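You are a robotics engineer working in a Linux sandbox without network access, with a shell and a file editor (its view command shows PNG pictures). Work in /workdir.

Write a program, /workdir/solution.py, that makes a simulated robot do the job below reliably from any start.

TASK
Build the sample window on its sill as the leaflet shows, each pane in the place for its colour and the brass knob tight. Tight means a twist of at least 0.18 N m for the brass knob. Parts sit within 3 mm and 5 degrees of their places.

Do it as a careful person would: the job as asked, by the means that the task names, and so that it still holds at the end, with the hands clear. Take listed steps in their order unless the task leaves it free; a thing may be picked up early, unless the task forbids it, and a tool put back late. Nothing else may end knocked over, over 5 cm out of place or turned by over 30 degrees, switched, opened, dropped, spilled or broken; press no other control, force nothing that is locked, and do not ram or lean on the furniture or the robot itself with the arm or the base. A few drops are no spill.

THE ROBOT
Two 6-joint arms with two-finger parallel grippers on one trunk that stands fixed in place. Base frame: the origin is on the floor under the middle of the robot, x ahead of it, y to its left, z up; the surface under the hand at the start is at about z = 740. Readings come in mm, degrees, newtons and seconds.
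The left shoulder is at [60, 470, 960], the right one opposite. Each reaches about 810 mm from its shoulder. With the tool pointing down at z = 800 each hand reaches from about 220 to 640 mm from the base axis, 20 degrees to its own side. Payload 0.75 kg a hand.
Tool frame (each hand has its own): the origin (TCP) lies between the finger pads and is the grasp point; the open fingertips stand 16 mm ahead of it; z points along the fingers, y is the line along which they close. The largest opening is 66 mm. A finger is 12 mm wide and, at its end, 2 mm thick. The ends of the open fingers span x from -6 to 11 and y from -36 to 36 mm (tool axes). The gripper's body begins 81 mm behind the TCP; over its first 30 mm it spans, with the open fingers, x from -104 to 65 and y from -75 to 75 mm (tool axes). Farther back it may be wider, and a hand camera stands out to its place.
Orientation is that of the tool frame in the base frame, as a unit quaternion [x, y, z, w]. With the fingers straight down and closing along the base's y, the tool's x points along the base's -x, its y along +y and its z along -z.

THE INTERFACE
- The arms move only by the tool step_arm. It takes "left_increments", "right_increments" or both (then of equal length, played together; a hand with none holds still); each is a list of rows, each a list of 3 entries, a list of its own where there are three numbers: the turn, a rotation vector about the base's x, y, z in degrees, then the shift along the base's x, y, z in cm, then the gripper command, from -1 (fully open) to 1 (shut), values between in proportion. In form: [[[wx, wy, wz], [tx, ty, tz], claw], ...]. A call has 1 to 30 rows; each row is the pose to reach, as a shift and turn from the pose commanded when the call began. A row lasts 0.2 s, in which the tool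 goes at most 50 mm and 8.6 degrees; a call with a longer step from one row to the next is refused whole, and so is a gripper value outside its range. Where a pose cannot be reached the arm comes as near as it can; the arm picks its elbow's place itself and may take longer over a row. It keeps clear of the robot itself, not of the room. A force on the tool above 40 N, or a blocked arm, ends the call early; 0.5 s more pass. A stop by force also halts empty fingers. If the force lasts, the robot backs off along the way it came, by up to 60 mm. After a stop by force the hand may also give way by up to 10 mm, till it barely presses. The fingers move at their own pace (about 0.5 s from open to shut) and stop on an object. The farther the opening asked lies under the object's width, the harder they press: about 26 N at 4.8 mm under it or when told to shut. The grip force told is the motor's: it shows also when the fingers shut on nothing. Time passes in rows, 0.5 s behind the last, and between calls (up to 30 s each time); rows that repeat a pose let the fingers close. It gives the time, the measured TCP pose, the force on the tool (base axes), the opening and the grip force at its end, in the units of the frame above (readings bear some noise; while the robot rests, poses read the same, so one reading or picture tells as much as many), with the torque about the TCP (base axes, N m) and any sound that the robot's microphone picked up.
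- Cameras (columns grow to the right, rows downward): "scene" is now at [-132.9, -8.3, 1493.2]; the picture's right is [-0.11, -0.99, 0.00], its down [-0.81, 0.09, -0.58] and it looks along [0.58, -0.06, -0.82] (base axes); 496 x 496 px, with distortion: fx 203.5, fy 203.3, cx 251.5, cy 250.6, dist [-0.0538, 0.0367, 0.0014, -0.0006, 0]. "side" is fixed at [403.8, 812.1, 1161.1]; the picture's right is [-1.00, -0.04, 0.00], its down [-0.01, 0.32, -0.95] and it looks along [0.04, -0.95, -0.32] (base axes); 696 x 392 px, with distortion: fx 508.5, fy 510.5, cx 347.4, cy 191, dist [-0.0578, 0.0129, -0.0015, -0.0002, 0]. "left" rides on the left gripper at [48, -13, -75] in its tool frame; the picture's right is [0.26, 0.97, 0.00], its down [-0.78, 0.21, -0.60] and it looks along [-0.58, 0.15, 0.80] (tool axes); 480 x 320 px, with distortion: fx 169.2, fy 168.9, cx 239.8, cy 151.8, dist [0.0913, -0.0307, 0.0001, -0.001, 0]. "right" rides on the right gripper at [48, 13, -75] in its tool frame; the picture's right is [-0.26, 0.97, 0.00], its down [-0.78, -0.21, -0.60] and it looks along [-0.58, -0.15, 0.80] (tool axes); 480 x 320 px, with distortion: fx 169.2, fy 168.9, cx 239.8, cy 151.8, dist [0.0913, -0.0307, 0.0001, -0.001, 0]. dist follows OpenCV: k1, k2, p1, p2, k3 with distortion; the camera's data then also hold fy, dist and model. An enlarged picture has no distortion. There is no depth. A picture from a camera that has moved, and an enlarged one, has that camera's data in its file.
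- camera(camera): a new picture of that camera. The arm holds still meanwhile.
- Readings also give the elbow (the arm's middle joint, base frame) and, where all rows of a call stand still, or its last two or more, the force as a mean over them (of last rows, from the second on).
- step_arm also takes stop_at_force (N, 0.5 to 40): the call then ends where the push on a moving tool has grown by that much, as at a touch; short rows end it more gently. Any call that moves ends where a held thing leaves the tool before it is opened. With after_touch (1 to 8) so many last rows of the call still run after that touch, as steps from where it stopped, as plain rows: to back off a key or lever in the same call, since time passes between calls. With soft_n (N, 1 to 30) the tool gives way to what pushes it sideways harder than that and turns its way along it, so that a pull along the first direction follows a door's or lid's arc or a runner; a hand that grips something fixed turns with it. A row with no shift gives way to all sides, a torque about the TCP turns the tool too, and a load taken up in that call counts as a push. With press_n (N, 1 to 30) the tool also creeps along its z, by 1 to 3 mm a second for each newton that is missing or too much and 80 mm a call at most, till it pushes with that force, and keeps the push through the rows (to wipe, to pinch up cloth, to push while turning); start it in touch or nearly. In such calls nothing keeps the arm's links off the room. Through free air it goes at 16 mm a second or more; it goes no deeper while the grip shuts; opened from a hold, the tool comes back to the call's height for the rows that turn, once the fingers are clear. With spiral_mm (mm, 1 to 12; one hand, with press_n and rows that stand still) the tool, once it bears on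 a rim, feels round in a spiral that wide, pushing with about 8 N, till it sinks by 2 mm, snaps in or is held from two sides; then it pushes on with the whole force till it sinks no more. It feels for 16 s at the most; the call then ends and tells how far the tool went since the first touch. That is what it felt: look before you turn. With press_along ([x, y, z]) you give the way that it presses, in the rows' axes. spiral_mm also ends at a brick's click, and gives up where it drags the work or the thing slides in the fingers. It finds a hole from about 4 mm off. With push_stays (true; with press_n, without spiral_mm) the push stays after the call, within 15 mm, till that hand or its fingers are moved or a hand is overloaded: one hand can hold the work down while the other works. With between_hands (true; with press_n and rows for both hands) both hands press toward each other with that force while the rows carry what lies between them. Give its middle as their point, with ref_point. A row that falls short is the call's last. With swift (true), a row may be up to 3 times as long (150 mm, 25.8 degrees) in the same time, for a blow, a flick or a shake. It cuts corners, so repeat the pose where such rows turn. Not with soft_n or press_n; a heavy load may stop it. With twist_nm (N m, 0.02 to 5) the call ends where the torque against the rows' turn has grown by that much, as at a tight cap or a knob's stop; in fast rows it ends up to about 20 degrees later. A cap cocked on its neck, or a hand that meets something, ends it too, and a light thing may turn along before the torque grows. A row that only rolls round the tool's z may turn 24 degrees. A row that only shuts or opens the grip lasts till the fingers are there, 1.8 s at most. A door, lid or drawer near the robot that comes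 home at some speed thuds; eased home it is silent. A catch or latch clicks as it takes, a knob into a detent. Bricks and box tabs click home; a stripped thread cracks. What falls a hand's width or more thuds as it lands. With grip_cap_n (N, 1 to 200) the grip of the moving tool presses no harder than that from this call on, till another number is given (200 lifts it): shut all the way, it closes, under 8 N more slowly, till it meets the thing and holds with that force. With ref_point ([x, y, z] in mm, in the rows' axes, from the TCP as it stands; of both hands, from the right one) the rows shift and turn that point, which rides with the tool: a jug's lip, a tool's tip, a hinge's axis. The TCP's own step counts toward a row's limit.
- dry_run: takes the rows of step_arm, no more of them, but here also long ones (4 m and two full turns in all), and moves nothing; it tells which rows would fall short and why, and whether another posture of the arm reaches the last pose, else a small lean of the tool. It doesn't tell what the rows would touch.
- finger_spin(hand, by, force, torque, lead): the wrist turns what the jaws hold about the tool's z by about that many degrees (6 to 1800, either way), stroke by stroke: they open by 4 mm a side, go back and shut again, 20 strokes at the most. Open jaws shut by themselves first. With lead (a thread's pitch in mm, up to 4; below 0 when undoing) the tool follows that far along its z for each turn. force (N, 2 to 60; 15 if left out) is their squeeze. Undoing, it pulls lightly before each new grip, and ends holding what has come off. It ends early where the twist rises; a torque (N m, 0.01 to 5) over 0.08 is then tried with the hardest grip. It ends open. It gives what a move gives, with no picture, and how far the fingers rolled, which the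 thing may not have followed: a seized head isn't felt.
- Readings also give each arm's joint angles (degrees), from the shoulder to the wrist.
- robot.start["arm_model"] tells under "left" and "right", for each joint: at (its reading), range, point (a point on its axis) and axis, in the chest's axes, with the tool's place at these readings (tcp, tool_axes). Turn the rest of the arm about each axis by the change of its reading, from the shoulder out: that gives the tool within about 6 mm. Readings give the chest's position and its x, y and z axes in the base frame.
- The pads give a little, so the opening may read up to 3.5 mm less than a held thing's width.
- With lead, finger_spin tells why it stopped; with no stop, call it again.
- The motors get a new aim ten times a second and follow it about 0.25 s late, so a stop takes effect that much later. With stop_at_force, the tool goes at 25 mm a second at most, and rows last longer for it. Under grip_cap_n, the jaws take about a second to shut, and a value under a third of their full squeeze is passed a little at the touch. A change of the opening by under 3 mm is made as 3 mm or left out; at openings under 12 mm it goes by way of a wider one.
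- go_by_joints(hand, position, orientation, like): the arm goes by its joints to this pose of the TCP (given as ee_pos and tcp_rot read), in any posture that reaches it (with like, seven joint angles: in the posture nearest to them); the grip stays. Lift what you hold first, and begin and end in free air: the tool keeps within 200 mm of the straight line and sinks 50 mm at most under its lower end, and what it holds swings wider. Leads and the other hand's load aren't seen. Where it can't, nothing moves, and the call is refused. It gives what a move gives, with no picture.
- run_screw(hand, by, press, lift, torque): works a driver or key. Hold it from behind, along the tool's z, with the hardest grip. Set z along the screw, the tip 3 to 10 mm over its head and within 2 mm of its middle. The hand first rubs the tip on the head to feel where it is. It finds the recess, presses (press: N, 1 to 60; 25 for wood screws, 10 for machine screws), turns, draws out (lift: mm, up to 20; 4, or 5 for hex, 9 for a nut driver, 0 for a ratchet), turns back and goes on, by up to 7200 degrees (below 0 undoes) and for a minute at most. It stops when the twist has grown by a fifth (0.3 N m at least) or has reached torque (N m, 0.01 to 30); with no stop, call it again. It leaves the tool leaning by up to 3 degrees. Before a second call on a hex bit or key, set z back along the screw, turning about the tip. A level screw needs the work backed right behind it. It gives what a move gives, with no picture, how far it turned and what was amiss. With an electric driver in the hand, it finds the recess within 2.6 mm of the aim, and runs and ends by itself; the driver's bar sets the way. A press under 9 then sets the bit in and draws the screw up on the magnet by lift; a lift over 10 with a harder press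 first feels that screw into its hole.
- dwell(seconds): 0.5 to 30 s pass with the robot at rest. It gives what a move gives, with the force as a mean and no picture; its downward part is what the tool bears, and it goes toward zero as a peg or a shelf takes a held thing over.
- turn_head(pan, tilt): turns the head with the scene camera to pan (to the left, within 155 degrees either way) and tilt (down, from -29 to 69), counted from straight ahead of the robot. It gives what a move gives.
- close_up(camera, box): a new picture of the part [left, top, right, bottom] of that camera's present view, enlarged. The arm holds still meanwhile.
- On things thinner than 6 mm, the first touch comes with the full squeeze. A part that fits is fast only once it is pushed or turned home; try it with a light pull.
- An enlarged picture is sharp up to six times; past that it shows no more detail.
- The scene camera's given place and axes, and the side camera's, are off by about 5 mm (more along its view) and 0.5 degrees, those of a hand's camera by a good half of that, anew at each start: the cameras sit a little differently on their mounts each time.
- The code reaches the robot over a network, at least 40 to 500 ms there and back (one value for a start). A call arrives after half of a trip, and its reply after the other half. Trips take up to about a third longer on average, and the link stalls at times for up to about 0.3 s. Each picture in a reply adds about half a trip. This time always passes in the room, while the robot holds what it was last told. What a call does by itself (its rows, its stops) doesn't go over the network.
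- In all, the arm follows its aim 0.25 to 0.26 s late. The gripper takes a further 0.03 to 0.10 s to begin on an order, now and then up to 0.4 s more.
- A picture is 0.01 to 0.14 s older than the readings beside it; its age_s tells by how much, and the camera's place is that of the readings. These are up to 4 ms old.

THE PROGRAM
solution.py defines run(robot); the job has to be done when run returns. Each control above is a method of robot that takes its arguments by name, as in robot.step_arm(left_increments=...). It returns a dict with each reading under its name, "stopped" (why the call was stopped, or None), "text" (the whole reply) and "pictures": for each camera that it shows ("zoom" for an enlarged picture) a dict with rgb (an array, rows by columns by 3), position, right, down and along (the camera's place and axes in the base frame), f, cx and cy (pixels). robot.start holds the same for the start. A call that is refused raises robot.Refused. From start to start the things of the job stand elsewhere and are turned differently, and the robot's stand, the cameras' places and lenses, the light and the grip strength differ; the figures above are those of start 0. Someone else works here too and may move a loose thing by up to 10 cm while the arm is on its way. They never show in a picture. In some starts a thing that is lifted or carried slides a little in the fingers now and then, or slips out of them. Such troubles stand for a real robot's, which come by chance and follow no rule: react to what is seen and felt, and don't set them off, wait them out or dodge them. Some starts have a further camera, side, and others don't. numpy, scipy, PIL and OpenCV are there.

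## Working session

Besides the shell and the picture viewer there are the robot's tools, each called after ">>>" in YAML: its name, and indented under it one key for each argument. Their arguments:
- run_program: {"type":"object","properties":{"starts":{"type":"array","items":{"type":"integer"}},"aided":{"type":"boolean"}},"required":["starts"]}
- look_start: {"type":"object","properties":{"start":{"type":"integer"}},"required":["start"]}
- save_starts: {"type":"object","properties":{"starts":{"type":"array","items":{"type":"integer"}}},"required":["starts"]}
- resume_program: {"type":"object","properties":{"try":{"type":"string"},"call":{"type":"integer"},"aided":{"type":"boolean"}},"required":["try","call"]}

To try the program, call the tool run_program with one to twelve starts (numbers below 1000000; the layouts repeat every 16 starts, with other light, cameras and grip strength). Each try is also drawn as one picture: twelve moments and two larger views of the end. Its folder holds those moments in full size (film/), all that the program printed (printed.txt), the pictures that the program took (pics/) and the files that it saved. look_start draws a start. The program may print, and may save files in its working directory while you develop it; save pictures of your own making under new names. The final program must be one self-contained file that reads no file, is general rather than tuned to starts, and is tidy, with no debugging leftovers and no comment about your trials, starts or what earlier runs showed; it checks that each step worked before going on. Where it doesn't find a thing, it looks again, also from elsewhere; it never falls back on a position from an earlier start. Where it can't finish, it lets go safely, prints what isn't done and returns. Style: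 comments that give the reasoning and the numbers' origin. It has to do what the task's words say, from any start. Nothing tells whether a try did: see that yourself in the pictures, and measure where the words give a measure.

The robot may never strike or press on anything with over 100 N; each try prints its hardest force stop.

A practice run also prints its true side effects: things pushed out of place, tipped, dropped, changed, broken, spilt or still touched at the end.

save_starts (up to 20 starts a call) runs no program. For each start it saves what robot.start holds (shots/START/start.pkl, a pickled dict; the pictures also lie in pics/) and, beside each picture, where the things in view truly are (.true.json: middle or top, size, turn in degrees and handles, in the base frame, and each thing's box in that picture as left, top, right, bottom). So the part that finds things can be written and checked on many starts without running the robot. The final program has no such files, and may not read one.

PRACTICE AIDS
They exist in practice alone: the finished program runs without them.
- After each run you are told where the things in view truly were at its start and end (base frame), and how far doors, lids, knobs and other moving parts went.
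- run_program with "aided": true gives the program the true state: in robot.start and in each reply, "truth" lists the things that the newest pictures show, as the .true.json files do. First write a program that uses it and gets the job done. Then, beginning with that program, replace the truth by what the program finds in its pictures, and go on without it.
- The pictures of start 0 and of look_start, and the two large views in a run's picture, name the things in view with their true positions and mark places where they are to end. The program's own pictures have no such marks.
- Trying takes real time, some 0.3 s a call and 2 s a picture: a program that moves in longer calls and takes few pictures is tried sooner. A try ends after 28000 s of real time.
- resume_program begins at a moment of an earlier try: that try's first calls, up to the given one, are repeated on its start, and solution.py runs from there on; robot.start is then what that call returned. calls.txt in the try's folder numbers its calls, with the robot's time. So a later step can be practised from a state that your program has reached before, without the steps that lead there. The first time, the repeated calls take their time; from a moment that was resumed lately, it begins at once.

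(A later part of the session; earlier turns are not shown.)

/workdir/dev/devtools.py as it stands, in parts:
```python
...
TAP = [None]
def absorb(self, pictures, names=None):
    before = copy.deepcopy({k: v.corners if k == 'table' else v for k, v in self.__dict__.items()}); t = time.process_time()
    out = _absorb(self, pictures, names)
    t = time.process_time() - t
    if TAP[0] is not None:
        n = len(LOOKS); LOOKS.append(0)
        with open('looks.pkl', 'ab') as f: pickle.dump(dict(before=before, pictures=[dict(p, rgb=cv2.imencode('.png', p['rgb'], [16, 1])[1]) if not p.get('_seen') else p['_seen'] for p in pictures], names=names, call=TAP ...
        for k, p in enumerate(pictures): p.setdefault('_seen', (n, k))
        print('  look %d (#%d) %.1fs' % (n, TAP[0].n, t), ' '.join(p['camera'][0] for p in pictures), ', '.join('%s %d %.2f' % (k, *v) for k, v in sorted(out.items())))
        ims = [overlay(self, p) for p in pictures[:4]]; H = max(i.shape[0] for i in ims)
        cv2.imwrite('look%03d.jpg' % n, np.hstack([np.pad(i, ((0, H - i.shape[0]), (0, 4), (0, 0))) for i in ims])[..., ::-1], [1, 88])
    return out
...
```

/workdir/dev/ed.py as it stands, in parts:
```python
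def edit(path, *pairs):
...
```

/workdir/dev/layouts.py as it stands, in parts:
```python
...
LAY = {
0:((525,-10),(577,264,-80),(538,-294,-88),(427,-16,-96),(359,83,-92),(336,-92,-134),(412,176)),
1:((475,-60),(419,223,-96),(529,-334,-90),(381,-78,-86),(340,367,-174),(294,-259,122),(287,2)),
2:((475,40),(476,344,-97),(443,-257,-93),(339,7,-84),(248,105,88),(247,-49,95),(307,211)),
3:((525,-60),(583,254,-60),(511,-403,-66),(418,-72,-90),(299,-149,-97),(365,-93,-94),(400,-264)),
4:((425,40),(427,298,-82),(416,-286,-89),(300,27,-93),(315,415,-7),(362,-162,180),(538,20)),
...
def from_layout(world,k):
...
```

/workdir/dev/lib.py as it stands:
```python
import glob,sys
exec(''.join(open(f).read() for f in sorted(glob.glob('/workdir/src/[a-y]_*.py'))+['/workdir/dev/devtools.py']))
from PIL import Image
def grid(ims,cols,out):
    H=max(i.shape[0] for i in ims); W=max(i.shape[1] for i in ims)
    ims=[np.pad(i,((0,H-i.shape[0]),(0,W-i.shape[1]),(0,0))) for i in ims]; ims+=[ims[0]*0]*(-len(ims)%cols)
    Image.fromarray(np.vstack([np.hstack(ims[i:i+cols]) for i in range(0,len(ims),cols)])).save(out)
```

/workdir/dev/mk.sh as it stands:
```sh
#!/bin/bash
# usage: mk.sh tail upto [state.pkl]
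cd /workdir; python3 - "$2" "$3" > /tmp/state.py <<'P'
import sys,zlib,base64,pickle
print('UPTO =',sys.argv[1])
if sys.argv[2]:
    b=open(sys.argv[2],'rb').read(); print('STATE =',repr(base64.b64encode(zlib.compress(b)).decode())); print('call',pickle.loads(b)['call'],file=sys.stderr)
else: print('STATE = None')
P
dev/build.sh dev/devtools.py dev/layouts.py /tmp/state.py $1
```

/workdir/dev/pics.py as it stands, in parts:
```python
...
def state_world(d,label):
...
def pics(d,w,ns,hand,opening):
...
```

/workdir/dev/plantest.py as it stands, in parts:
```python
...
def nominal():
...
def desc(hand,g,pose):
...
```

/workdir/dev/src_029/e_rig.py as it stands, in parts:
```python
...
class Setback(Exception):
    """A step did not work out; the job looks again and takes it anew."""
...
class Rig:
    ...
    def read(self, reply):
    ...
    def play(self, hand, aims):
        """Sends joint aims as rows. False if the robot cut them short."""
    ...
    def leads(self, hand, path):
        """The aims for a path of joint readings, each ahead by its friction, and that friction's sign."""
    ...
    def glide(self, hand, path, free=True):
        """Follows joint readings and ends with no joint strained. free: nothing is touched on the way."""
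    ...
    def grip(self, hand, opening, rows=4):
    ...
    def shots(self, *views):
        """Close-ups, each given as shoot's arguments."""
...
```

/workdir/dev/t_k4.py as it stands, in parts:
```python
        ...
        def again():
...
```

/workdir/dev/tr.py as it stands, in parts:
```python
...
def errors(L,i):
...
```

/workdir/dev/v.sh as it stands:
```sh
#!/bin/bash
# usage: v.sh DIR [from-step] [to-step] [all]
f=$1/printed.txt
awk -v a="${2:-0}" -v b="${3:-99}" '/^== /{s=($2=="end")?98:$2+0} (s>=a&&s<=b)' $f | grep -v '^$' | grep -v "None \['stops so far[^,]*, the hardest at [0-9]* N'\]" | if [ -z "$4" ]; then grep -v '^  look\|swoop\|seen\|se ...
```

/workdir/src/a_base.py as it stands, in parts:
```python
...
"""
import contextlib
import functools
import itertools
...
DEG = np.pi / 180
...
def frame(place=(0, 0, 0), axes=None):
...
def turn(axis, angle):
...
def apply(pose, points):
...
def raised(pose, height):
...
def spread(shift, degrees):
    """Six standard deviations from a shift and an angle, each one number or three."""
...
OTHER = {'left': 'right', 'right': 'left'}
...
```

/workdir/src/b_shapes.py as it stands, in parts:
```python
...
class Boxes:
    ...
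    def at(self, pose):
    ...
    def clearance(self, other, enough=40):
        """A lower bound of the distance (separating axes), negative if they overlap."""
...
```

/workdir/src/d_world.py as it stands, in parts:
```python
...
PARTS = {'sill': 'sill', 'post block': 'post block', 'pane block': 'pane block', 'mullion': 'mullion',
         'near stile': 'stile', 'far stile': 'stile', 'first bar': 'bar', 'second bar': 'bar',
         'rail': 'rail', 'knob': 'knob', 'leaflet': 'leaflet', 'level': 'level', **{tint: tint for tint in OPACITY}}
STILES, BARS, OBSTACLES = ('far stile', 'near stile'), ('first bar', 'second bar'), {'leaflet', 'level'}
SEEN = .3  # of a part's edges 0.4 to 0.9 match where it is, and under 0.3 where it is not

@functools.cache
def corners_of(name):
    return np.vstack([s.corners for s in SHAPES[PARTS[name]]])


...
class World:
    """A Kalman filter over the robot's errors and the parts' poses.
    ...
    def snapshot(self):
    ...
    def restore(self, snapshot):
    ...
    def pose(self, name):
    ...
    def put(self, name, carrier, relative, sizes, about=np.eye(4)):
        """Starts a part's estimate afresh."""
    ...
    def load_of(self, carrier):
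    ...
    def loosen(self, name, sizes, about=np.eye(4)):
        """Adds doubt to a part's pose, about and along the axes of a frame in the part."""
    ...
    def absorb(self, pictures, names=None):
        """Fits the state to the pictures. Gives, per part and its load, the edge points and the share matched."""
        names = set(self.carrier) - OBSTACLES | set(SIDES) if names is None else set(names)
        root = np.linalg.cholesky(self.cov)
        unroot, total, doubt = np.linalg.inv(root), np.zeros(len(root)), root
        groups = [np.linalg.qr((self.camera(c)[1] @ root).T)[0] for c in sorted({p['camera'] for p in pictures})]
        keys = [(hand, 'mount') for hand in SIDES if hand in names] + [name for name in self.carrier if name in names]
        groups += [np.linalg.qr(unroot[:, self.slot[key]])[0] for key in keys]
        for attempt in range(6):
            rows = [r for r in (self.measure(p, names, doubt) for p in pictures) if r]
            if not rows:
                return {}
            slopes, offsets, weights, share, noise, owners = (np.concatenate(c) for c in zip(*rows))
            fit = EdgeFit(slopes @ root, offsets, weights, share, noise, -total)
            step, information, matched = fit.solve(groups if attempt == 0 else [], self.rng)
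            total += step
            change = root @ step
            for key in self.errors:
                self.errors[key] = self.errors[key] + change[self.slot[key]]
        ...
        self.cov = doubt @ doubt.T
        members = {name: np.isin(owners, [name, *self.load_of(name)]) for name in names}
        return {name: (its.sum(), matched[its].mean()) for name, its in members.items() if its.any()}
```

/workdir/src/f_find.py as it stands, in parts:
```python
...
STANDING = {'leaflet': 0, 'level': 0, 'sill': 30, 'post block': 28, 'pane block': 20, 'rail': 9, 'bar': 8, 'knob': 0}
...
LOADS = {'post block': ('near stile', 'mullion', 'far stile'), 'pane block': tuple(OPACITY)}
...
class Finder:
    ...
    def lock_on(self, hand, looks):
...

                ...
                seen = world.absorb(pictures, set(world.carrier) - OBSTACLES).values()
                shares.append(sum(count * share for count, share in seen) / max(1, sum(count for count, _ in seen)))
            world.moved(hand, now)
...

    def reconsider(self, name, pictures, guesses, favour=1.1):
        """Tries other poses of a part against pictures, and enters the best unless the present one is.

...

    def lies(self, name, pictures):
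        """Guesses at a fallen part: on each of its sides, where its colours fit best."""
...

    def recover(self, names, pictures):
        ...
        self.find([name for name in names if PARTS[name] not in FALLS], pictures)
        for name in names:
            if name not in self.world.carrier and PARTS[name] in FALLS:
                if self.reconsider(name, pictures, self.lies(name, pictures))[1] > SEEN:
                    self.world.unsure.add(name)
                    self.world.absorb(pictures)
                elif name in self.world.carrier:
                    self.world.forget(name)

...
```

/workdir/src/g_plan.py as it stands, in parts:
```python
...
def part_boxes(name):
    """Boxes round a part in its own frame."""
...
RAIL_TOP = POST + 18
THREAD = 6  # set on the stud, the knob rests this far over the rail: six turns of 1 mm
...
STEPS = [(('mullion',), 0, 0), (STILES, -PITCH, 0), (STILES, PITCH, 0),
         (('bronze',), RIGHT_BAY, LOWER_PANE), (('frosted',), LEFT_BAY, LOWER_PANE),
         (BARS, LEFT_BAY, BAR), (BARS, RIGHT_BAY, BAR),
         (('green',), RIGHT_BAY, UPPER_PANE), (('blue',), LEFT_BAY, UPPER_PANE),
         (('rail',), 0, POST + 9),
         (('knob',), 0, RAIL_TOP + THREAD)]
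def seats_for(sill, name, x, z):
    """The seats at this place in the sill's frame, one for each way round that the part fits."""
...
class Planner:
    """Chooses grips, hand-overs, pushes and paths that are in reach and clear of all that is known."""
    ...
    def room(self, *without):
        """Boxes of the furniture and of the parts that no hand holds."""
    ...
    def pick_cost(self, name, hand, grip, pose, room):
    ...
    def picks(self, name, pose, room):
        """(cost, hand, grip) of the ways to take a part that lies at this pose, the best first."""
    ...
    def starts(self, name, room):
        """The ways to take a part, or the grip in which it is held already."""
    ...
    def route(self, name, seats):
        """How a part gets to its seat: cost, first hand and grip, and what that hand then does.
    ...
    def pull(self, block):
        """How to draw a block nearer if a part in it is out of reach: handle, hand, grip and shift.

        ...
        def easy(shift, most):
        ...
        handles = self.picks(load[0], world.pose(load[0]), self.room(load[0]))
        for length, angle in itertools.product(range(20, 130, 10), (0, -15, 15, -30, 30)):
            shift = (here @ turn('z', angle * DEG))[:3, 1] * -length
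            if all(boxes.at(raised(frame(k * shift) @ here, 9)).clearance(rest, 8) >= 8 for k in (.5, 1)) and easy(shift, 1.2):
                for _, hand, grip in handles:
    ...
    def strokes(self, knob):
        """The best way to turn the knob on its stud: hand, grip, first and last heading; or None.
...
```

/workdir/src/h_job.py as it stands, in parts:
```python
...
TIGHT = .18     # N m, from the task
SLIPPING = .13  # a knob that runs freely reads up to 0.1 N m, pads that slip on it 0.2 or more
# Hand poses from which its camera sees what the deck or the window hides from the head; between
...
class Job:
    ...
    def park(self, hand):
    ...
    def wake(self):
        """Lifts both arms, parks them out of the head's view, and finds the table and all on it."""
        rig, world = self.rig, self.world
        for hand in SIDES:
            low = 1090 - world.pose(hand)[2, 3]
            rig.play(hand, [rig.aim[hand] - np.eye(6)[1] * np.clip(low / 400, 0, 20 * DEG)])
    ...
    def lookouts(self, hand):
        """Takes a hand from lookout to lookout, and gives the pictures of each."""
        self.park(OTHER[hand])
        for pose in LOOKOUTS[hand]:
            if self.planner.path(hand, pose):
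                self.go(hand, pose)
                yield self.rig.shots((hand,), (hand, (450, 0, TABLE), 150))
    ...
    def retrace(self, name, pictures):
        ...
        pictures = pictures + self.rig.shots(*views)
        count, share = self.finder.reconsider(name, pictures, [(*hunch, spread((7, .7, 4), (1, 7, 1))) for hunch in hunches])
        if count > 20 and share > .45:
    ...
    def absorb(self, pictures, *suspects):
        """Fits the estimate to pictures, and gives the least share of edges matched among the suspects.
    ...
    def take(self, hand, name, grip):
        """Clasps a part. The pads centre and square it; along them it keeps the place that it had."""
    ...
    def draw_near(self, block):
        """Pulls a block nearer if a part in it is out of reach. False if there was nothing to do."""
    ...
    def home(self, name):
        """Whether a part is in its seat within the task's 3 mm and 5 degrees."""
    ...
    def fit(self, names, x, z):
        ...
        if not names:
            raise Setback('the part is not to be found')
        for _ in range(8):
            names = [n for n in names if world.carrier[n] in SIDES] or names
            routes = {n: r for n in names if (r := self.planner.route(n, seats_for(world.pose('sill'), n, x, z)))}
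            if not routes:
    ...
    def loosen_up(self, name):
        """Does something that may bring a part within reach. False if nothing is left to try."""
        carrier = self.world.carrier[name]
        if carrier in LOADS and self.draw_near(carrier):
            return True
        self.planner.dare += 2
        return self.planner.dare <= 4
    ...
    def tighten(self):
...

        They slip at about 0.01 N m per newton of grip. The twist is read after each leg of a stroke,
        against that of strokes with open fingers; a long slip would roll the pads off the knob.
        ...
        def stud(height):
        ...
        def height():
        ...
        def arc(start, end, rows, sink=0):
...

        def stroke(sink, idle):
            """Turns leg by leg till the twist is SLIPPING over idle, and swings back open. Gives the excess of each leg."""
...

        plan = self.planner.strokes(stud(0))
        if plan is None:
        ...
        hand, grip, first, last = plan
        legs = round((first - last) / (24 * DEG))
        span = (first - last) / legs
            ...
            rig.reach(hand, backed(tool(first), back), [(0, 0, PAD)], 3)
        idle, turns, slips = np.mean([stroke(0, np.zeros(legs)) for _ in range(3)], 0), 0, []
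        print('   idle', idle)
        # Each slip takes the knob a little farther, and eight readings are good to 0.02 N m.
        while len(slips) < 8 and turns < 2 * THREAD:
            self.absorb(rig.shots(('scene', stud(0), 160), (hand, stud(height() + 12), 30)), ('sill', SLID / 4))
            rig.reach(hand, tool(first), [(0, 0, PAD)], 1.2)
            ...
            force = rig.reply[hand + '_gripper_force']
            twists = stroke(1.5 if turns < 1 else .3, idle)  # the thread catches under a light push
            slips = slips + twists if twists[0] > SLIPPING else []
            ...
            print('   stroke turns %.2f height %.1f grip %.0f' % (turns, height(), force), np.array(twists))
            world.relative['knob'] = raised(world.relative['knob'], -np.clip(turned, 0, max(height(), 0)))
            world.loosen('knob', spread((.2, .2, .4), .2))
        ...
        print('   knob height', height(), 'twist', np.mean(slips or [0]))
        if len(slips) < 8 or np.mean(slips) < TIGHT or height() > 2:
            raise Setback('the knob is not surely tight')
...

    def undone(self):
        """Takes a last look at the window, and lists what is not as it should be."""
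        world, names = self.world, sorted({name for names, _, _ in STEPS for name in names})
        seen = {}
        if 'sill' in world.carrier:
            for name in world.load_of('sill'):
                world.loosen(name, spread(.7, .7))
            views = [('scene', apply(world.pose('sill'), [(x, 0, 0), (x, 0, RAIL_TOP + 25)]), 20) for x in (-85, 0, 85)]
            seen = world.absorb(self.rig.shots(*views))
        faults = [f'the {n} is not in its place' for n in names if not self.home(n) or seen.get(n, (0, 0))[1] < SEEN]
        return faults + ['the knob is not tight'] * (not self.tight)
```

```bash
cd /workdir && dev/v.sh runs/029_start44 1 7 | head -20; cat > /tmp/t7.py <<'P'
exec(open('/workdir/dev/pics.py').read())
import time
for d in 'runs/030_start60','runs/029_start44':
    w=state_world(d,'06'); P=Planner(w); block='pane block'; here=w.pose(block)
    print({n:np.round(w.pose(n)[:2,3]) for n in w.load_of(None)})
    load = sorted(w.load_of(block), key=lambda n: w.relative[n][1, 3]); print(load)
    bare, rest = P.room(*PARTS), P.room(block, *load)
    boxes = sum((part_boxes(n).at(w.relative[n]) for n in load), part_boxes(block))
    handles = P.picks(load[0], w.pose(load[0]), P.room(load[0])); print(len(handles))
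    for length in range(0,130,10):
        out=[]
        for angle in 0,-15,15,-30,30:
            shift = (here @ turn('z', angle * DEG))[:3, 1] * -length
            cl=min(boxes.at(raised(frame(k * shift) @ here, 9)).clearance(rest, 30) for k in (.5, 1))
            p=P.picks(load[-1], frame(shift) @ w.pose(load[-1]), bare)
            out.append('%4.0f %4.1f %d'%(cl,p[0][0] if p else 99,sum(P.pick_cost(load[0], hand, grip, frame(shift) @ w.pose(load[0]), rest) is not None for _,hand,grip in handles)))
        print(length,' | '.join(out))
P
python3 /tmp/t7.py
```

```text
== 01 (call 46, 114 s)
== 02 (call 46, 114 s)
== 03 (call 46, 114 s)
== 04 (call 46, 114 s)
== 05 (call 46, 114 s)
== 06 (call 46, 114 s)
pull pane block [-22.21 -44.8   -0.1 ]
   pulled [ 20.45 -41.39   0.05  -0.04  -0.01   1.24]
== 07 (call 67, 188 s)
mullion L w26 at(0,132) tilt 40 az -23 camup seat cost 2.4
   left [ 0.29  0.28 -0.74  0.04 -0.11 -0.32]
{'leaflet': array([887.,  -5.]), 'level': array([ 812., -525.]), 'sill': array([576.,  45.]), 'pane block': array([ 593., -256.]), 'post block': array([661., 347.]), 'rail': array([481.,  89.]), 'first bar': array([395.,  87.]), 'second bar': array([ 399., -147.]), 'knob': array([394., -18.])}
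['bronze', 'green', 'frosted', 'blue']
153
0    8 99.0 153 |    8 99.0 153 |    8 99.0 153 |    8 99.0 153 |    8 99.0 153
10    8 99.0 153 |    8 99.0 153 |    8 99.0 153 |    8 99.0 153 |    8 99.0 153
20    8 99.0 153 |    8 99.0 153 |    8 99.0 152 |    8 99.0 153 |    8 99.0 152
30    8 99.0 152 |    8 99.0 153 |    8 99.0 151 |    8 99.0 153 |    8 99.0 150
40    8  1.5 151 |    8 99.0 152 |    8 99.0 150 |    8 99.0 153 |    8 99.0 150
50    8  1.0 150 |    8  1.0 152 |    8  1.1 150 |    8  1.2 151 |    8  1.4 149
60    8  0.7 150 |    8  0.7 152 |    8  0.8 149 |    8  0.8 151 |    8  1.0 149
70    8  0.5 150 |    8  0.5 151 |    8  0.6 149 |    8  0.6 151 |    8  0.8 147
80    8  0.4 150 |    8  0.4 151 |    8  0.5 149 |    8  0.5 151 |    8  0.6 147
90    8  0.3 150 |    8  0.3 152 |    8  0.3 149 |    8  0.3 151 |    8  0.5 147
100    8  0.2 150 |    8  0.2 152 |    8  0.2 148 |    8  0.2 148 |    8  0.4 146
110    8  0.1 150 |    8  0.1 152 |    7  0.2 148 |    8  0.1 148 |    8  0.3 146
120    7  0.1 150 |    8  0.0 152 |    7  0.1 148 |    8  0.1 149 |    7  0.2 146
{'leaflet': array([890.,  -8.]), 'level': array([ 793., -527.]), 'sill': array([578.,  43.]), 'pane block': array([ 595., -257.]), 'post block': array([664., 345.]), 'rail': array([483.,  88.]), 'second bar': array([397.,  85.]), 'first bar': array([ 403., -147.]), 'knob': array([396., -19.])}
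['bronze', 'green', 'frosted', 'blue']
153
0    8 99.0 153 |    8 99.0 153 |    8 99.0 153 |    8 99.0 153 |    8 99.0 153
10    8 99.0 153 |    8 99.0 153 |    8 99.0 153 |    8 99.0 152 |    8 99.0 153
20    8 99.0 153 |    8 99.0 153 |    8 99.0 153 |    8 99.0 152 |    8 99.0 152
30    8 99.0 152 |    8 99.0 152 |    8 99.0 152 |    8 99.0 152 |    8 99.0 152
40    8  1.5 152 |    8  1.5 152 |    8  1.9 151 |    8 99.0 151 |    8 99.0 150
50    8  0.9 151 |    8  1.0 151 |    8  1.0 150 |    8  1.1 151 |    8  1.4 150
60    8  0.7 150 |    8  0.7 151 |    8  0.8 150 |    8  0.8 151 |    8  1.0 149
70    8  0.5 150 |    8  0.5 151 |    8  0.6 149 |    8  0.6 150 |    8  0.8 148
80    8  0.4 150 |    8  0.4 151 |    8  0.5 148 |    8  0.5 150 |    8  0.6 147
90    8  0.2 150 |    8  0.2 150 |    8  0.3 147 |    8  0.3 149 |    8  0.5 147
100    8  0.2 150 |    8  0.2 151 |    8  0.2 147 |    8  0.2 148 |    8  0.4 146
110    8  0.1 150 |    8  0.1 151 |    8  0.2 147 |    8  0.1 148 |    8  0.3 146
120    8  0.1 150 |    8  0.0 152 |    8  0.1 147 |    8  0.1 149 |    8  0.2 146
```

```bash
cd /workdir && for s in 60 61 62 63; do grep -v '^$' runs/030_start$s/printed.txt | grep '  look' | tail -1 | cut -c1-400; done; ls runs/030_start61/look*.jpg | tail -1; cat dev/layouts.py | cut -c1-400; cat dev/plantest.py
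```

```text
  look 358 (#718) 0.5s s s s blue 49 0.54, far stile 118 0.95, first bar 262 0.86, green 121 0.54, mullion 168 0.61, near stile 143 0.91, pane block 126 0.74, post block 57 0.96, rail 516 0.85, second bar 150 0.95, sill 1471 0.77
  look 362 (#1087) 0.5s s s s far stile 77 0.89, first bar 158 0.95, knob 87 0.64, mullion 70 0.91, near stile 107 0.88, pane block 36 0.94, post block 87 0.85, rail 511 0.94, second bar 161 0.94, sill 1716 0.85
  look 366 (#1054) 0.6s s s s far stile 54 0.92, first bar 180 0.91, knob 60 0.58, mullion 123 0.90, near stile 132 0.90, pane block 52 0.69, post block 17 0.73, rail 540 0.94, second bar 168 0.94, sill 1680 0.83
  look 442 (#1487) 0.6s s s s far stile 72 0.92, first bar 150 0.92, knob 96 0.66, mullion 123 0.92, near stile 78 0.89, pane block 158 0.79, post block 62 0.49, rail 480 0.81, second bar 155 0.94, sill 1676 0.78
runs/030_start61/look362.jpg
# sill, post block, pane block, rail, bar, bar, knob
LAY = {
0:((525,-10),(577,264,-80),(538,-294,-88),(427,-16,-96),(359,83,-92),(336,-92,-134),(412,176)),
1:((475,-60),(419,223,-96),(529,-334,-90),(381,-78,-86),(340,367,-174),(294,-259,122),(287,2)),
2:((475,40),(476,344,-97),(443,-257,-93),(339,7,-84),(248,105,88),(247,-49,95),(307,211)),
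3:((525,-60),(583,254,-60),(511,-403,-66),(418,-72,-90),(299,-149,-97),(365,-93,-94),(400,-264)),
4:((425,40),(427,298,-82),(416,-286,-89),(300,27,-93),(315,415,-7),(362,-162,180),(538,20)),
5:((525,-60),(567,198,-108),(543,-409,-123),(420,-93,-85),(386,156,-84),(346,-315,36),(359,-22)),
6:((425,90),(395,352,-72),(374,-254,-90),(311,98,-94),(229,68,78),(322,-133,23),(551,77)),
7:((475,-110),(503,176,-73),(546,-413,-72),(361,-74,92),(282,-97,-77),(582,-158,-100),(573,4)),
8:((575,-60),(487,247,-104),(609,-345,-97),(457,-20,-94),(401,106,87),(380,-116,-102),(677,-183)),
9:((525,-110),(436,206,-103),(600,-453,-67),(410,-112,-99),(629,-88,98),(438,-549,-83),(392,-370)),
10:((425,-10),(327,303,-67),(418,-357,-83),(302,-6,-86),(581,205,-51),(272,-196,-2),(544,-69)),
11:((525,90),(406,405,-93),(585,-192.5,-80),(416,110,-98),(314,232,114),(400,-129,0),(636,255)),
12:((575,40),(661,342,-112),(591,-260,-57),(480,85,-92),(395,82,143),(397,-151,24),(393,-22)),
13:((425,40),(503,328,-93),(399,-296,-65),(312,104,94),(234,22,-116),(559,-126,40),(326,410)),
14:((425,90),(326,369,-73),(469,-211,-116),(306,116,-92),(570,310,-128),(310,-134,-87),(228,-188)),
15:((575,-10),(583,312,-74),(626,-323,-80),(464,-103,91),(387,123,-123),(402,-252,-72),(392,-44))}
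def layout_poses(k):
    s,pb,nb,r,b1,b2,kn=LAY[k%16]; P={}
    P['sill']=at(*s,770,-90); P['post block']=B=at(*pb[:2],768,pb[2]); P['pane block']=N=at(*nb[:2],760,nb[2])
    P['near stile']=B@at(0,-70,0,180); P['mullion']=B; P['far stile']=B@at(0,70,0,0)
    for c,y in zip(('bronze','green','frosted','blue'),(-75,-25,25,75)): P[c]=N@at(0,y,21,0)
    P['rail']=at(*r[:2],749,r[2]); P['first bar']=at(*b1[:2],748,b1[2]); P['second bar']=at(*b2[:2],748,b2[2]); P['knob']=at(*kn,740,0)
    return P
def from_layout(world,k):
    P=layout_poses(k); sx,sy=LAY[k%16][0]
    for n,T in P.items():
        b='post block' if n in ('near stile','mullion','far stile') else 'pane block' if n in OPACITY else None
        if b: world.put(n,b,inv(P[b])@T,spread((.6,.6,.3),(.7,.7,1)))
        else: world.put(n,None,T,spread((3,3,.4),(.15,.15,2)))
    world.put('leaflet',None,at(sx+270,sy,740,-90),spread(.01,.01)); world.put('level',None,at(sx+215,sy-570,740,-2),spread(.01,.01))
    world.free_spots=sorted([p for p in itertools.product(range(240,500,30),range(-300,301,40)) if p[0]>sx-200],key=lambda p:np.hypot(p[0]-300,p[1]))
    world.table=box((sx-250,sx+470),pm(640,sy),(720,740),'table')
exec(open('/workdir/dev/lib.py').read()); exec(open('/workdir/dev/layouts.py').read())
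def nominal():
    w=World()
    w.mount={'left':frame((48.3,-12.8,-74.9),Rotation.from_rotvec([-31.1565,-24.0002,72.4496],degrees=True).as_matrix()),'right':frame((48.3,12.8,-74.9),Rotation.from_rotvec([-25.6783,-33.39,100.8111],degrees=True).as_matrix())}
    for h in SIDES: w.joints[h]=inverse(h,PARKED[h]); w.opening[h]=66
    return w
def desc(hand,g,pose):
    T=pose@g.pose; c=apply(g.pose,(0,0,PAD))
    return '%s w%d at(%d,%d) tilt %d az %d cam%s'%(hand[0].upper(),g.width,round(c[0]),round(c[2]),round(np.degrees(np.arccos(np.clip(-T[2,2],-1,1)))),round(np.degrees(np.arctan2(T[1,2],T[0,2]))),'up' if T[2,0]>.05 else 'dn' if T[2,0]<-.05 else '')
if __name__=='__main__':
  usable={}
  for k in map(int,sys.argv[1:]):
    w=nominal(); from_layout(w,k); P=Planner(w); P.usable=usable; print('layout',k,LAY[k][0]); done=set(); back=None
    for name in (*BARS,'rail','knob'):
        t=time.time(); r=P.fetch(name,[s for ns,x,z in STEPS if name in ns for s in seats_for(w.pose('sill'),name,x,z)])
        if r: print('  fetch %s %.1fs'%(name,time.time()-t),desc(r[1],r[2],w.pose(name)),w.pose(name)[:2,3],'->',r[3][1][:2,3]); w.put(name,None,r[3][1],spread(1,1))
    for block in ('post block','pane block'):
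        t=time.time(); r=P.pull(block)
        if r:
            print('  pull %.1fs'%(time.time()-t),block,r[0],desc(r[1],r[2],w.pose(r[0])),r[3],round(norm(r[3]))); w.relative[block]=frame(r[3])@w.pose(block); back=(block,-r[3])
    for names,x,z in STEPS:
        t=time.time(); rs={n:P.route(n,seats_for(w.pose('sill'),n,x,z)) for n in names if n not in done}
        name=min(rs,key=lambda n:rs[n][0] if rs[n] else 1e9); done.add(name); seats=seats_for(w.pose('sill'),name,x,z); out=''; r=rs[name]; c0=r and r[0]
        for it in range(4):
            if it: r=P.route(name,seats)
            if r is None: out+=' NO ROUTE (%d picks)'%(len(P.starts(name,P.room(name)))); break
            _,hand,g,act=r
            if w.carrier[name] not in SIDES: out+=' pick '+desc(hand,g,w.pose(name))
            if act[0]=='seat':
                gg=g.like; q=inverse(hand,raised(act[1].pose@gg.pose,act[1].entry))/DEG
                out+=' | seat '+desc(hand,gg,act[1].pose)+' fall %d q3 %d q5 %d'%(act[2],q[2],q[4]); break
            if act[0]=='pass': out+=' | pass(up %.1f)'%act[1][2,2]; w.put(name,OTHER[hand],inv(act[2].pose),spread(1,1)); w.opening[OTHER[hand]]=act[2].width-1
            if act[0]=='rest': out+=' | rest %s'%act[1][:2,3]; w.put(name,None,act[1],spread(1,1))
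        w.put(name,"sill",seats[0].relative,spread(1,1)); w.opening={h:66 for h in SIDES}
        print('  %-10s %4.1fs c%.1f'%(name,time.time()-t,c0 or 0),out,flush=True)
    if back: r=P.push(*back); print('  push back',r and desc(r[0],Grip(np.eye(4),0),r[1]))
    s=P.strokes(w.pose('knob')[:3,3]); print('  strokes',desc(s[0],s[1],np.eye(4)),round((s[2]-s[3])/DEG))
```

```bash
cd /workdir && grep -n "get(name, (0, 0))\|get(n, (0, 0))\|\.absorb(" src/*.py | cut -c1-190
```

```text
src/f_find.py:238:        print('   fingers', world.absorb(sum(looks, []), [hand]), world.errors[hand, 'tool'])
src/f_find.py:245:                seen = world.absorb(pictures, set(world.carrier) - OBSTACLES).values()
src/f_find.py:263:            count, share = world.absorb(pictures).get(name, (0, 0))
src/f_find.py:291:                    self.world.absorb(pictures)
src/f_find.py:305:        count, share = world.absorb(pictures).get(name, (0, 0))
src/f_find.py:317:            if world.absorb(pictures).get(name, (0, 0))[1] > max(share + .06, .45):
src/f_find.py:335:            world.absorb(pictures, [name])
src/f_find.py:336:        elif world.absorb(pictures).get(name, (0, 0))[1] < (.4 if name == 'knob' else .55):
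src/f_find.py:348:        world.absorb(pictures)
src/h_job.py:105:                self.world.absorb(more)
src/h_job.py:115:            world.absorb(pictures)
src/h_job.py:126:        seen = world.absorb(pictures)
src/h_job.py:128:            count, share = seen.get(name, (0, 0))
src/h_job.py:133:                loose, again = world.snapshot(), world.absorb(pictures)
src/h_job.py:134:                points, better = again.get(name, (0, 0))
src/h_job.py:140:        return min(seen.get(name, (0, 0))[1] for name, *_ in suspects)
src/h_job.py:160:        return self.absorb(pictures, (name, slack, inv(world.relative[name]) @ frame((0, 0, PAD))), *others)
src/h_job.py:178:                there = self.absorb(pictures, (carrier, SLID), (name, spread((4, 1, .3), 1))) > SEEN
src/h_job.py:232:        self.absorb(self.watch(hand, name), (name, SLID))
src/h_job.py:256:            self.absorb(self.watch(hand, block), (block, SLID))
src/h_job.py:284:            self.absorb(self.watch(hand, block), (block, SLID))
src/h_job.py:289:            self.absorb(self.watch(hand, block), (block, SLID))
src/h_job.py:369:        self.absorb(self.watch(hand, name), (name, spread((1, 1, 5 + fall / 2), (1, 5, 1))))
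src/h_job.py:475:        if self.absorb(self.watch(hand, 'knob'), ('sill', SLID / 2), ('knob', spread(2, 1))) < SEEN:
src/h_job.py:483:            self.absorb(rig.shots(('scene', stud(0), 160), (hand, stud(height() + 12), 30)), ('sill', SLID / 4))
src/h_job.py:498:        world.absorb(self.watch(hand, 'knob'))
src/h_job.py:556:            seen = world.absorb(self.rig.shots(*views))
src/h_job.py:557:        faults = [f'the {n} is not in its place' for n in names if not self.home(n) or seen.get(n, (0, 0))[1] < SEEN]
```

```bash
cd /workdir && python3 - <<'P'
exec(open('dev/ed.py').read())
edit('a_base.py',("import contextlib\n","import collections\nimport contextlib\n"))
edit('d_world.py',
("\n\n@functools.cache\ndef corners_of","""# How a part's edges fit some pictures: their points, the share matched, and a score that favours
# many matched lines over long ones, as it is the short ones that tell how far a part has slid.
Match = collections.namedtuple('Match', 'count share score', defaults=(0, 0, 0))


@functools.cache
def corners_of"""),
('''Gives, per part and its load, the edge points and the share matched."""''','''Gives the Match of each part with its load."""'''),
("""            if not rows:
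                return {}
""","""            if not rows:
                return seen
"""),
("""        root = np.linalg.cholesky(self.cov)
        unroot""","""        root, seen = np.linalg.cholesky(self.cov), collections.defaultdict(Match)
        unroot"""),
(("        members = {name: np.isin",None),"""        for name in names:
            its = np.isin(owners, [name, *self.load_of(name)])
            if its.any():
                weight = share[its] ** 1.5
                seen[name] = Match(its.sum(), matched[its].mean(), weight @ (matched[its] - SEEN - .05) / np.sqrt(weight.sum()))
        return seen
"""))
edit('f_find.py',
("print('   fingers', world.absorb(sum(looks, []), [hand]), world.errors[hand, 'tool'])","world.absorb(sum(looks, []), [hand])"),
("shares.append(sum(count * share for count, share in seen) / max(1, sum(count for count, _ in seen)))","shares.append(sum(m.count * m.share for m in seen) / max(1, sum(m.count for m in seen)))"),
(("    def reconsider(","    def lies("),'''    def reconsider(self, name, pictures, guesses, favour=1.06):
        """Tries other poses of a part against pictures, and enters the best unless the present one is.

        A guess is the arguments of World.put. Gives the winner's Match.
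        """
        world, before, results = self.world, self.world.snapshot(), []
        for guess in [None] * (name in world.carrier) + guesses:
            if guess:
                world.put(name, *guess)
            match = world.absorb(pictures)[name]
            results.append((match.score * (1 if guess else favour), match, guess and (guess[0], world.relative[name], *guess[2:])))
            world.restore(before)
        print('   reconsider', name, ' '.join('%.1f(%d %.2f)' % (r[0], *r[1][:2]) for r in results))
        _, match, guess = max(results, key=lambda r: r[0], default=(0, Match(), None))
        if guess:
            world.put(name, *guess)
        return match

'''),
("self.lies(name, pictures))[1] > SEEN","self.lies(name, pictures)).share > SEEN"),
("count, share = world.absorb(pictures).get(name, (0, 0))\n        kept","count, share, _ = world.absorb(pictures)[name]\n        kept"),
("world.absorb(pictures).get(name, (0, 0))[1] > max","world.absorb(pictures)[name].share > max"),
("world.absorb(pictures).get(name, (0, 0))[1] < (.4","world.absorb(pictures)[name].share < (.4"))
edit('h_job.py',
("count, share = self.finder.reconsider(","count, share, _ = self.finder.reconsider("),
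("count, share = seen.get(name, (0, 0))","count, share, _ = seen[name]"),
("points, better = again.get(name, (0, 0))","points, better, _ = again[name]"),
("min(seen.get(name, (0, 0))[1] for name, *_ in suspects)","min(seen[name].share for name, *_ in suspects)"),
(("    def undone(",None),'''    def undone(self):
        """Takes a last look at the window, and lists what is not as it should be."""
        world, names = self.world, sorted({name for names, _, _ in STEPS for name in names})
        amiss = set()
        if 'sill' in world.carrier:
            for name in world.load_of('sill'):
                world.loosen(name, spread(.7, .7))
            views = [('scene', apply(world.pose('sill'), [(x, 0, 0), (x, 0, RAIL_TOP + 25)]), 20) for x in (-85, 0, 85)]
            amiss = {name for name, match in world.absorb(self.rig.shots(*views)).items() if match.share < SEEN}
        faults = [f'the {name} is not in its place' for name in names if not self.home(name) or name in amiss]
        return faults + ['the knob is not tight'] * (not self.tight)
'''),
("SLIPPING = .13  # a knob that runs freely reads up to 0.1 N m, pads that slip on it 0.2 or more","SLIPPING = .11  # over a knob that runs freely, pads that slip on it read 0.16 N m or more, give or take 0.05"),
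(("        They slip at about 0.01 N m","        rig, world = self.rig, self.world\n\n        def stud"),'''        They slip at about 0.01 N m per newton of grip. The joints' friction shows in the twist, by
        an amount that depends on the posture; so each leg of a stroke is held against the same leg
        of earlier strokes. A slip ends the stroke, as a long one would roll the pads off the knob.
        """
'''),
(("        def stroke(sink, idle):","        plan = self.planner.strokes"),'''        def stroke(sink=0, usual=None):
            """Turns till two legs in a row read SLIPPING over the usual, and swings back open. Gives the twists."""
            aims, twists = rig.leads(hand, arc(first, last, 8 * legs, sink))[0], []
            for leg in range(legs):
                if not rig.play(hand, aims[8 * leg:8 * leg + 8]):
                    raise Setback('the hand was stopped at the knob')
                twists.append(rig.twist(hand, stud(0)))
                if leg and usual and np.mean(twists[-2:]) - np.mean(usual[leg - 1:leg + 1]) > SLIPPING:
                    break
            rig.grip(hand, grip.width + 12, 3)
            rig.glide(hand, arc(first - len(twists) * span, first, 4 * len(twists)))
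            return twists

'''),
("legs = round((first - last) / (24 * DEG))","legs = max(2, round((first - last) / (24 * DEG)))"),
("""        idle, turns, slips = np.mean([stroke(0, np.zeros(legs)) for _ in range(3)], 0), 0, []
        print('   idle', idle)
        # Each slip takes the knob a little farther, and eight readings are good to 0.02 N m.
        while len(slips) < 8 and turns < 2 * THREAD:
""","""        idle = np.array([stroke() for _ in range(3)])
        free, turns, slips = idle.T.tolist(), 0, []
        print('   idle', idle.mean(0))
        # Each slip takes the knob a little farther, and the mean of six is good to 0.02 N m.
        while len(slips) < 6 and turns < 2 * THREAD:
"""),
(("            twists = stroke(1.5 if turns","            world.relative['knob'] = raised"),"""            usual = [np.median(readings) for readings in free]
            twists = stroke(1.5 if turns < 1 else .3, usual)  # the thread catches under a light push
            turned = (len(twists) - (len(twists) < legs)) * span / (2 * np.pi)
            turns += turned
            if height() > 2.5:
                for readings, twist in zip(free, twists):
                    readings.append(twist)
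            elif np.mean(twists[:2]) - np.mean(usual[:2]) > SLIPPING:
                slips.append(np.mean(twists[:2]) - idle[:, :2].mean())
            else:
                slips = []
            print('   stroke turns %.2f height %.1f grip %.0f' % (turns, height(), force), twists - idle.mean(0)[:len(twists)], len(slips))
"""),
("if len(slips) < 8 or np.mean","if len(slips) < 6 or np.mean"),
("""            self.park(OTHER[hand])
            if world.carrier[name] != hand:
                self.take(hand, name, grip)
            if act == 'seat':""","""            self.park(OTHER[hand])
            if world.carrier[name] != hand:
                self.take(hand, name, grip)
            if act == 'seat':"""),
("""            raise Setback('the part is not to be found')
""","""            raise Setback('the part is not to be found')
        if world.carrier[names[0]] in LOADS:
            self.draw_near(world.carrier[names[0]])  # while there is still a part to pull it by
"""),
("""        carrier = self.world.carrier[name]
        if carrier in LOADS and self.draw_near(carrier):
            return True
        self.planner.dare += 2""","""        carrier = self.world.carrier[name]
        if carrier in LOADS and self.draw_near(carrier):
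            return True
        self.planner.dare += 2"""))
edit('g_plan.py',
("for length, angle in itertools.product(range(20, 130, 10), (0, -15, 15, -30, 30)):","for most, length, angle in itertools.product((1.2, 2.3), range(20, 130, 10), (0, -15, 15, -30, 30)):"),
("here, 9)).clearance(rest, 8) >= 8 for k in (.5, 1)) and easy(shift, 1.2):","here, 14)).clearance(rest, 8) >= 8 for k in (.5, 1)) and easy(shift, most):"))
edit('/workdir/dev/devtools.py',("'%s %d %.2f' % (k, *v)","'%s %d %.2f' % (k, *v[:2])"),("call=TAP[0].n, out=out)","call=TAP[0].n, out={k: tuple(v) for k, v in out.items()})"))
P
python3 - <<'P'
import numpy as np
exec(open('/workdir/dev/layouts.py').read().split('def layout_poses')[0])
for k,(s,pb,nb,r,b1,b2,kn) in LAY.items():
    rel=lambda p:(p[0]-s[0],p[1]-s[1],*p[2:])
    print(k,s,'post',rel(pb),'pane',rel(nb),'rail',rel(r),'bars',rel(b1),rel(b2),'knob',rel(kn))
P
ls /workdir/shots | head -30
```

```text
0 (525, -10) post (52, 274, -80) pane (13, -284, -88) rail (-98, -6, -96) bars (-166, 93, -92) (-189, -82, -134) knob (-113, 186)
1 (475, -60) post (-56, 283, -96) pane (54, -274, -90) rail (-94, -18, -86) bars (-135, 427, -174) (-181, -199, 122) knob (-188, 62)
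2 (475, 40) post (1, 304, -97) pane (-32, -297, -93) rail (-136, -33, -84) bars (-227, 65, 88) (-228, -89, 95) knob (-168, 171)
3 (525, -60) post (58, 314, -60) pane (-14, -343, -66) rail (-107, -12, -90) bars (-226, -89, -97) (-160, -33, -94) knob (-125, -204)
4 (425, 40) post (2, 258, -82) pane (-9, -326, -89) rail (-125, -13, -93) bars (-110, 375, -7) (-63, -202, 180) knob (113, -20)
5 (525, -60) post (42, 258, -108) pane (18, -349, -123) rail (-105, -33, -85) bars (-139, 216, -84) (-179, -255, 36) knob (-166, 38)
6 (425, 90) post (-30, 262, -72) pane (-51, -344, -90) rail (-114, 8, -94) bars (-196, -22, 78) (-103, -223, 23) knob (126, -13)
7 (475, -110) post (28, 286, -73) pane (71, -303, -72) rail (-114, 36, 92) bars (-193, 13, -77) (107, -48, -100) knob (98, 114)
8 (575, -60) post (-88, 307, -104) pane (34, -285, -97) rail (-118, 40, -94) bars (-174, 166, 87) (-195, -56, -102) knob (102, -123)
9 (525, -110) post (-89, 316, -103) pane (75, -343, -67) rail (-115, -2, -99) bars (104, 22, 98) (-87, -439, -83) knob (-133, -260)
10 (425, -10) post (-98, 313, -67) pane (-7, -347, -83) rail (-123, 4, -86) bars (156, 215, -51) (-153, -186, -2) knob (119, -59)
11 (525, 90) post (-119, 315, -93) pane (60, -282.5, -80) rail (-109, 20, -98) bars (-211, 142, 114) (-125, -219, 0) knob (111, 165)
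12 (575, 40) post (86, 302, -112) pane (16, -300, -57) rail (-95, 45, -92) bars (-180, 42, 143) (-178, -191, 24) knob (-182, -62)
13 (425, 40) post (78, 288, -93) pane (-26, -336, -65) rail (-113, 64, 94) bars (-191, -18, -116) (134, -166, 40) knob (-99, 370)
14 (425, 90) post (-99, 279, -73) pane (44, -301, -116) rail (-119, 26, -92) bars (145, 220, -128) (-115, -224, -87) knob (-197, -278)
15 (575, -10) post (8, 322, -74) pane (51, -313, -80) rail (-111, -93, 91) bars (-188, 133, -123) (-173, -242, -72) knob (-183, -34)
0
1
10
11
12
13
14
15
2
3
4
5
6
7
8
9
```

```bash
cd /workdir && python3 - <<'P'
s=open('dev/plantest.py').read()
s=s.replace("if __name__=='__main__':","""def random_layout(k):
    r=np.random.default_rng(k); U=r.uniform
    while True:
        sx,sy=r.choice([425,475,525,575]),r.choice([-110,-60,-10,40,90])
        L=[(sx,sy),(sx+U(-120,90),sy+U(255,325),U(-120,-60)),(sx+U(-55,75),sy+U(-350,-274),U(-123,-57)),(sx+U(-136,-94),sy+U(-90,65),U(-100,-80))]
        for i in range(3):
            while True:
                p=(sx+U(-230,160),sy+U(-440,430))
                if p[0]>225 and 290<min(np.hypot(p[0]-60,p[1]-s*470) for s in (1,-1))<695: break
            L.append(p+(U(-180,180),)*(i<2))
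        LAY[k%16]=tuple(L); w=nominal(); from_layout(w,k); names=w.load_of(None)
        B={n:part_boxes(n).at(frame((0,0,740-w.pose(n)[2,3]+STANDING[PARTS[n]]))@w.pose(n)) for n in names}
        if all(B[a].clearance(B[b])>25 for a,b in itertools.combinations(names,2) if not {a,b}<=OBSTACLES): return np.round(np.concatenate(L)).astype(int).tolist()
if __name__=='__main__':""")
s=s.replace("    w=nominal(); from_layout(w,k); P=Planner(w);","    if k>=100: print(random_layout(k))\n    w=nominal(); from_layout(w,k); P=Planner(w);")
s=s.replace("""    for name in (*BARS,'rail','knob'):
        t=time.time(); r=P.fetch""","""    for name in ('rail',*BARS,'knob'):
        P.dare=0
        while not P.starts(name,P.room(name)) and P.dare<5: P.dare+=2
        t=time.time(); r=P.fetch""")
s=s.replace("        t=time.time(); r=P.pull(block)","        P.dare=0; t=time.time(); r=P.pull(block)")
s=s.replace("""        t=time.time(); rs={n:P.route(n,seats_for(w.pose('sill'),n,x,z)) for n in names if n not in done}
""","""        t=time.time()
        for P.dare in 0,2,4:
            rs={n:P.route(n,seats_for(w.pose('sill'),n,x,z)) for n in names if n not in done}
            if any(rs.values()): break
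        dare=P.dare
""").replace("out=''; r=rs[name]","out=' DARE%d'%dare if dare else ''; r=rs[name]")
s=s.replace("s=P.strokes(w.pose('knob')[:3,3]); print('  strokes',desc(s[0],s[1],np.eye(4)),round((s[2]-s[3])/DEG))","P.dare=0; s=P.strokes(w.pose('knob')[:3,3]); print('  strokes',s and (desc(s[0],s[1],np.eye(4)),round((s[2]-s[3])/DEG)),flush=True)")
open('dev/plantest.py','w').write(s)
P
(OMP_NUM_THREADS=1 nohup python3 dev/plantest.py $(seq 100 159) > /tmp/rp.txt 2>&1 &); sleep 100; cat /tmp/rp.txt | cut -c1-220
```

```text
[575, -110, 502, 176, -67, 606, -431, -113, 468, -80, -83, 395, -455, 34, 726, 286, 101, 397, -205]
Traceback (most recent call last):
  File "/workdir/dev/plantest.py", line 27, in <module>
    w=nominal(); from_layout(w,k); P=Planner(w); P.usable=usable; print('layout',k,LAY[k][0]); done=set(); back=None
                                                                                   ~~~^^^
KeyError: 100
```

```bash
cd /workdir && sed -i "s/print('layout',k,LAY\[k\]\[0\])/print('layout',k,LAY[k%16][0])/" dev/plantest.py && (OMP_NUM_THREADS=1 nohup python3 dev/plantest.py $(seq 100 159) > /tmp/rp.txt 2>&1 &); sleep 45; cat /tmp/rp.txt | cut -c1-220; dev/mk.sh dev/t_a.py 99
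```

```text
[575, -110, 502, 176, -67, 606, -431, -113, 468, -80, -83, 395, -455, 34, 726, 286, 101, 397, -205]
layout 100 (np.int64(575), np.int64(-110))
  mullion     5.1s c3.9  pick L w26 at(0,132) tilt 30 az 23 camup | pass(up 1.0) | seat R w26 at(0,60) tilt 50 az 0 camup fall 0 q3 77 q5 37
  far stile   2.9s c4.7  pick L w24 at(0,110) tilt 50 az -67 camup | seat L w24 at(0,110) tilt 50 az -90 camup fall 0 q3 28 q5 66
  near stile  3.6s c3.1  pick L w26 at(0,35) tilt 60 az 23 camup | pass(up 0.9) | seat R w26 at(0,132) tilt 20 az 0 camdn fall 0 q3 70 q5 60
  bronze      2.6s c6.5  pick R w5 at(0,28) tilt 30 az 67 camup | seat R w5 at(0,28) tilt 30 az 90 camup fall 65 q3 40 q5 84
  frosted     1.2s c11.4  pick R w5 at(0,28) tilt 50 az 67 camup | seat R w5 at(0,28) tilt 50 az 90 camup fall 103 q3 29 q5 73
2411 solution.py
```

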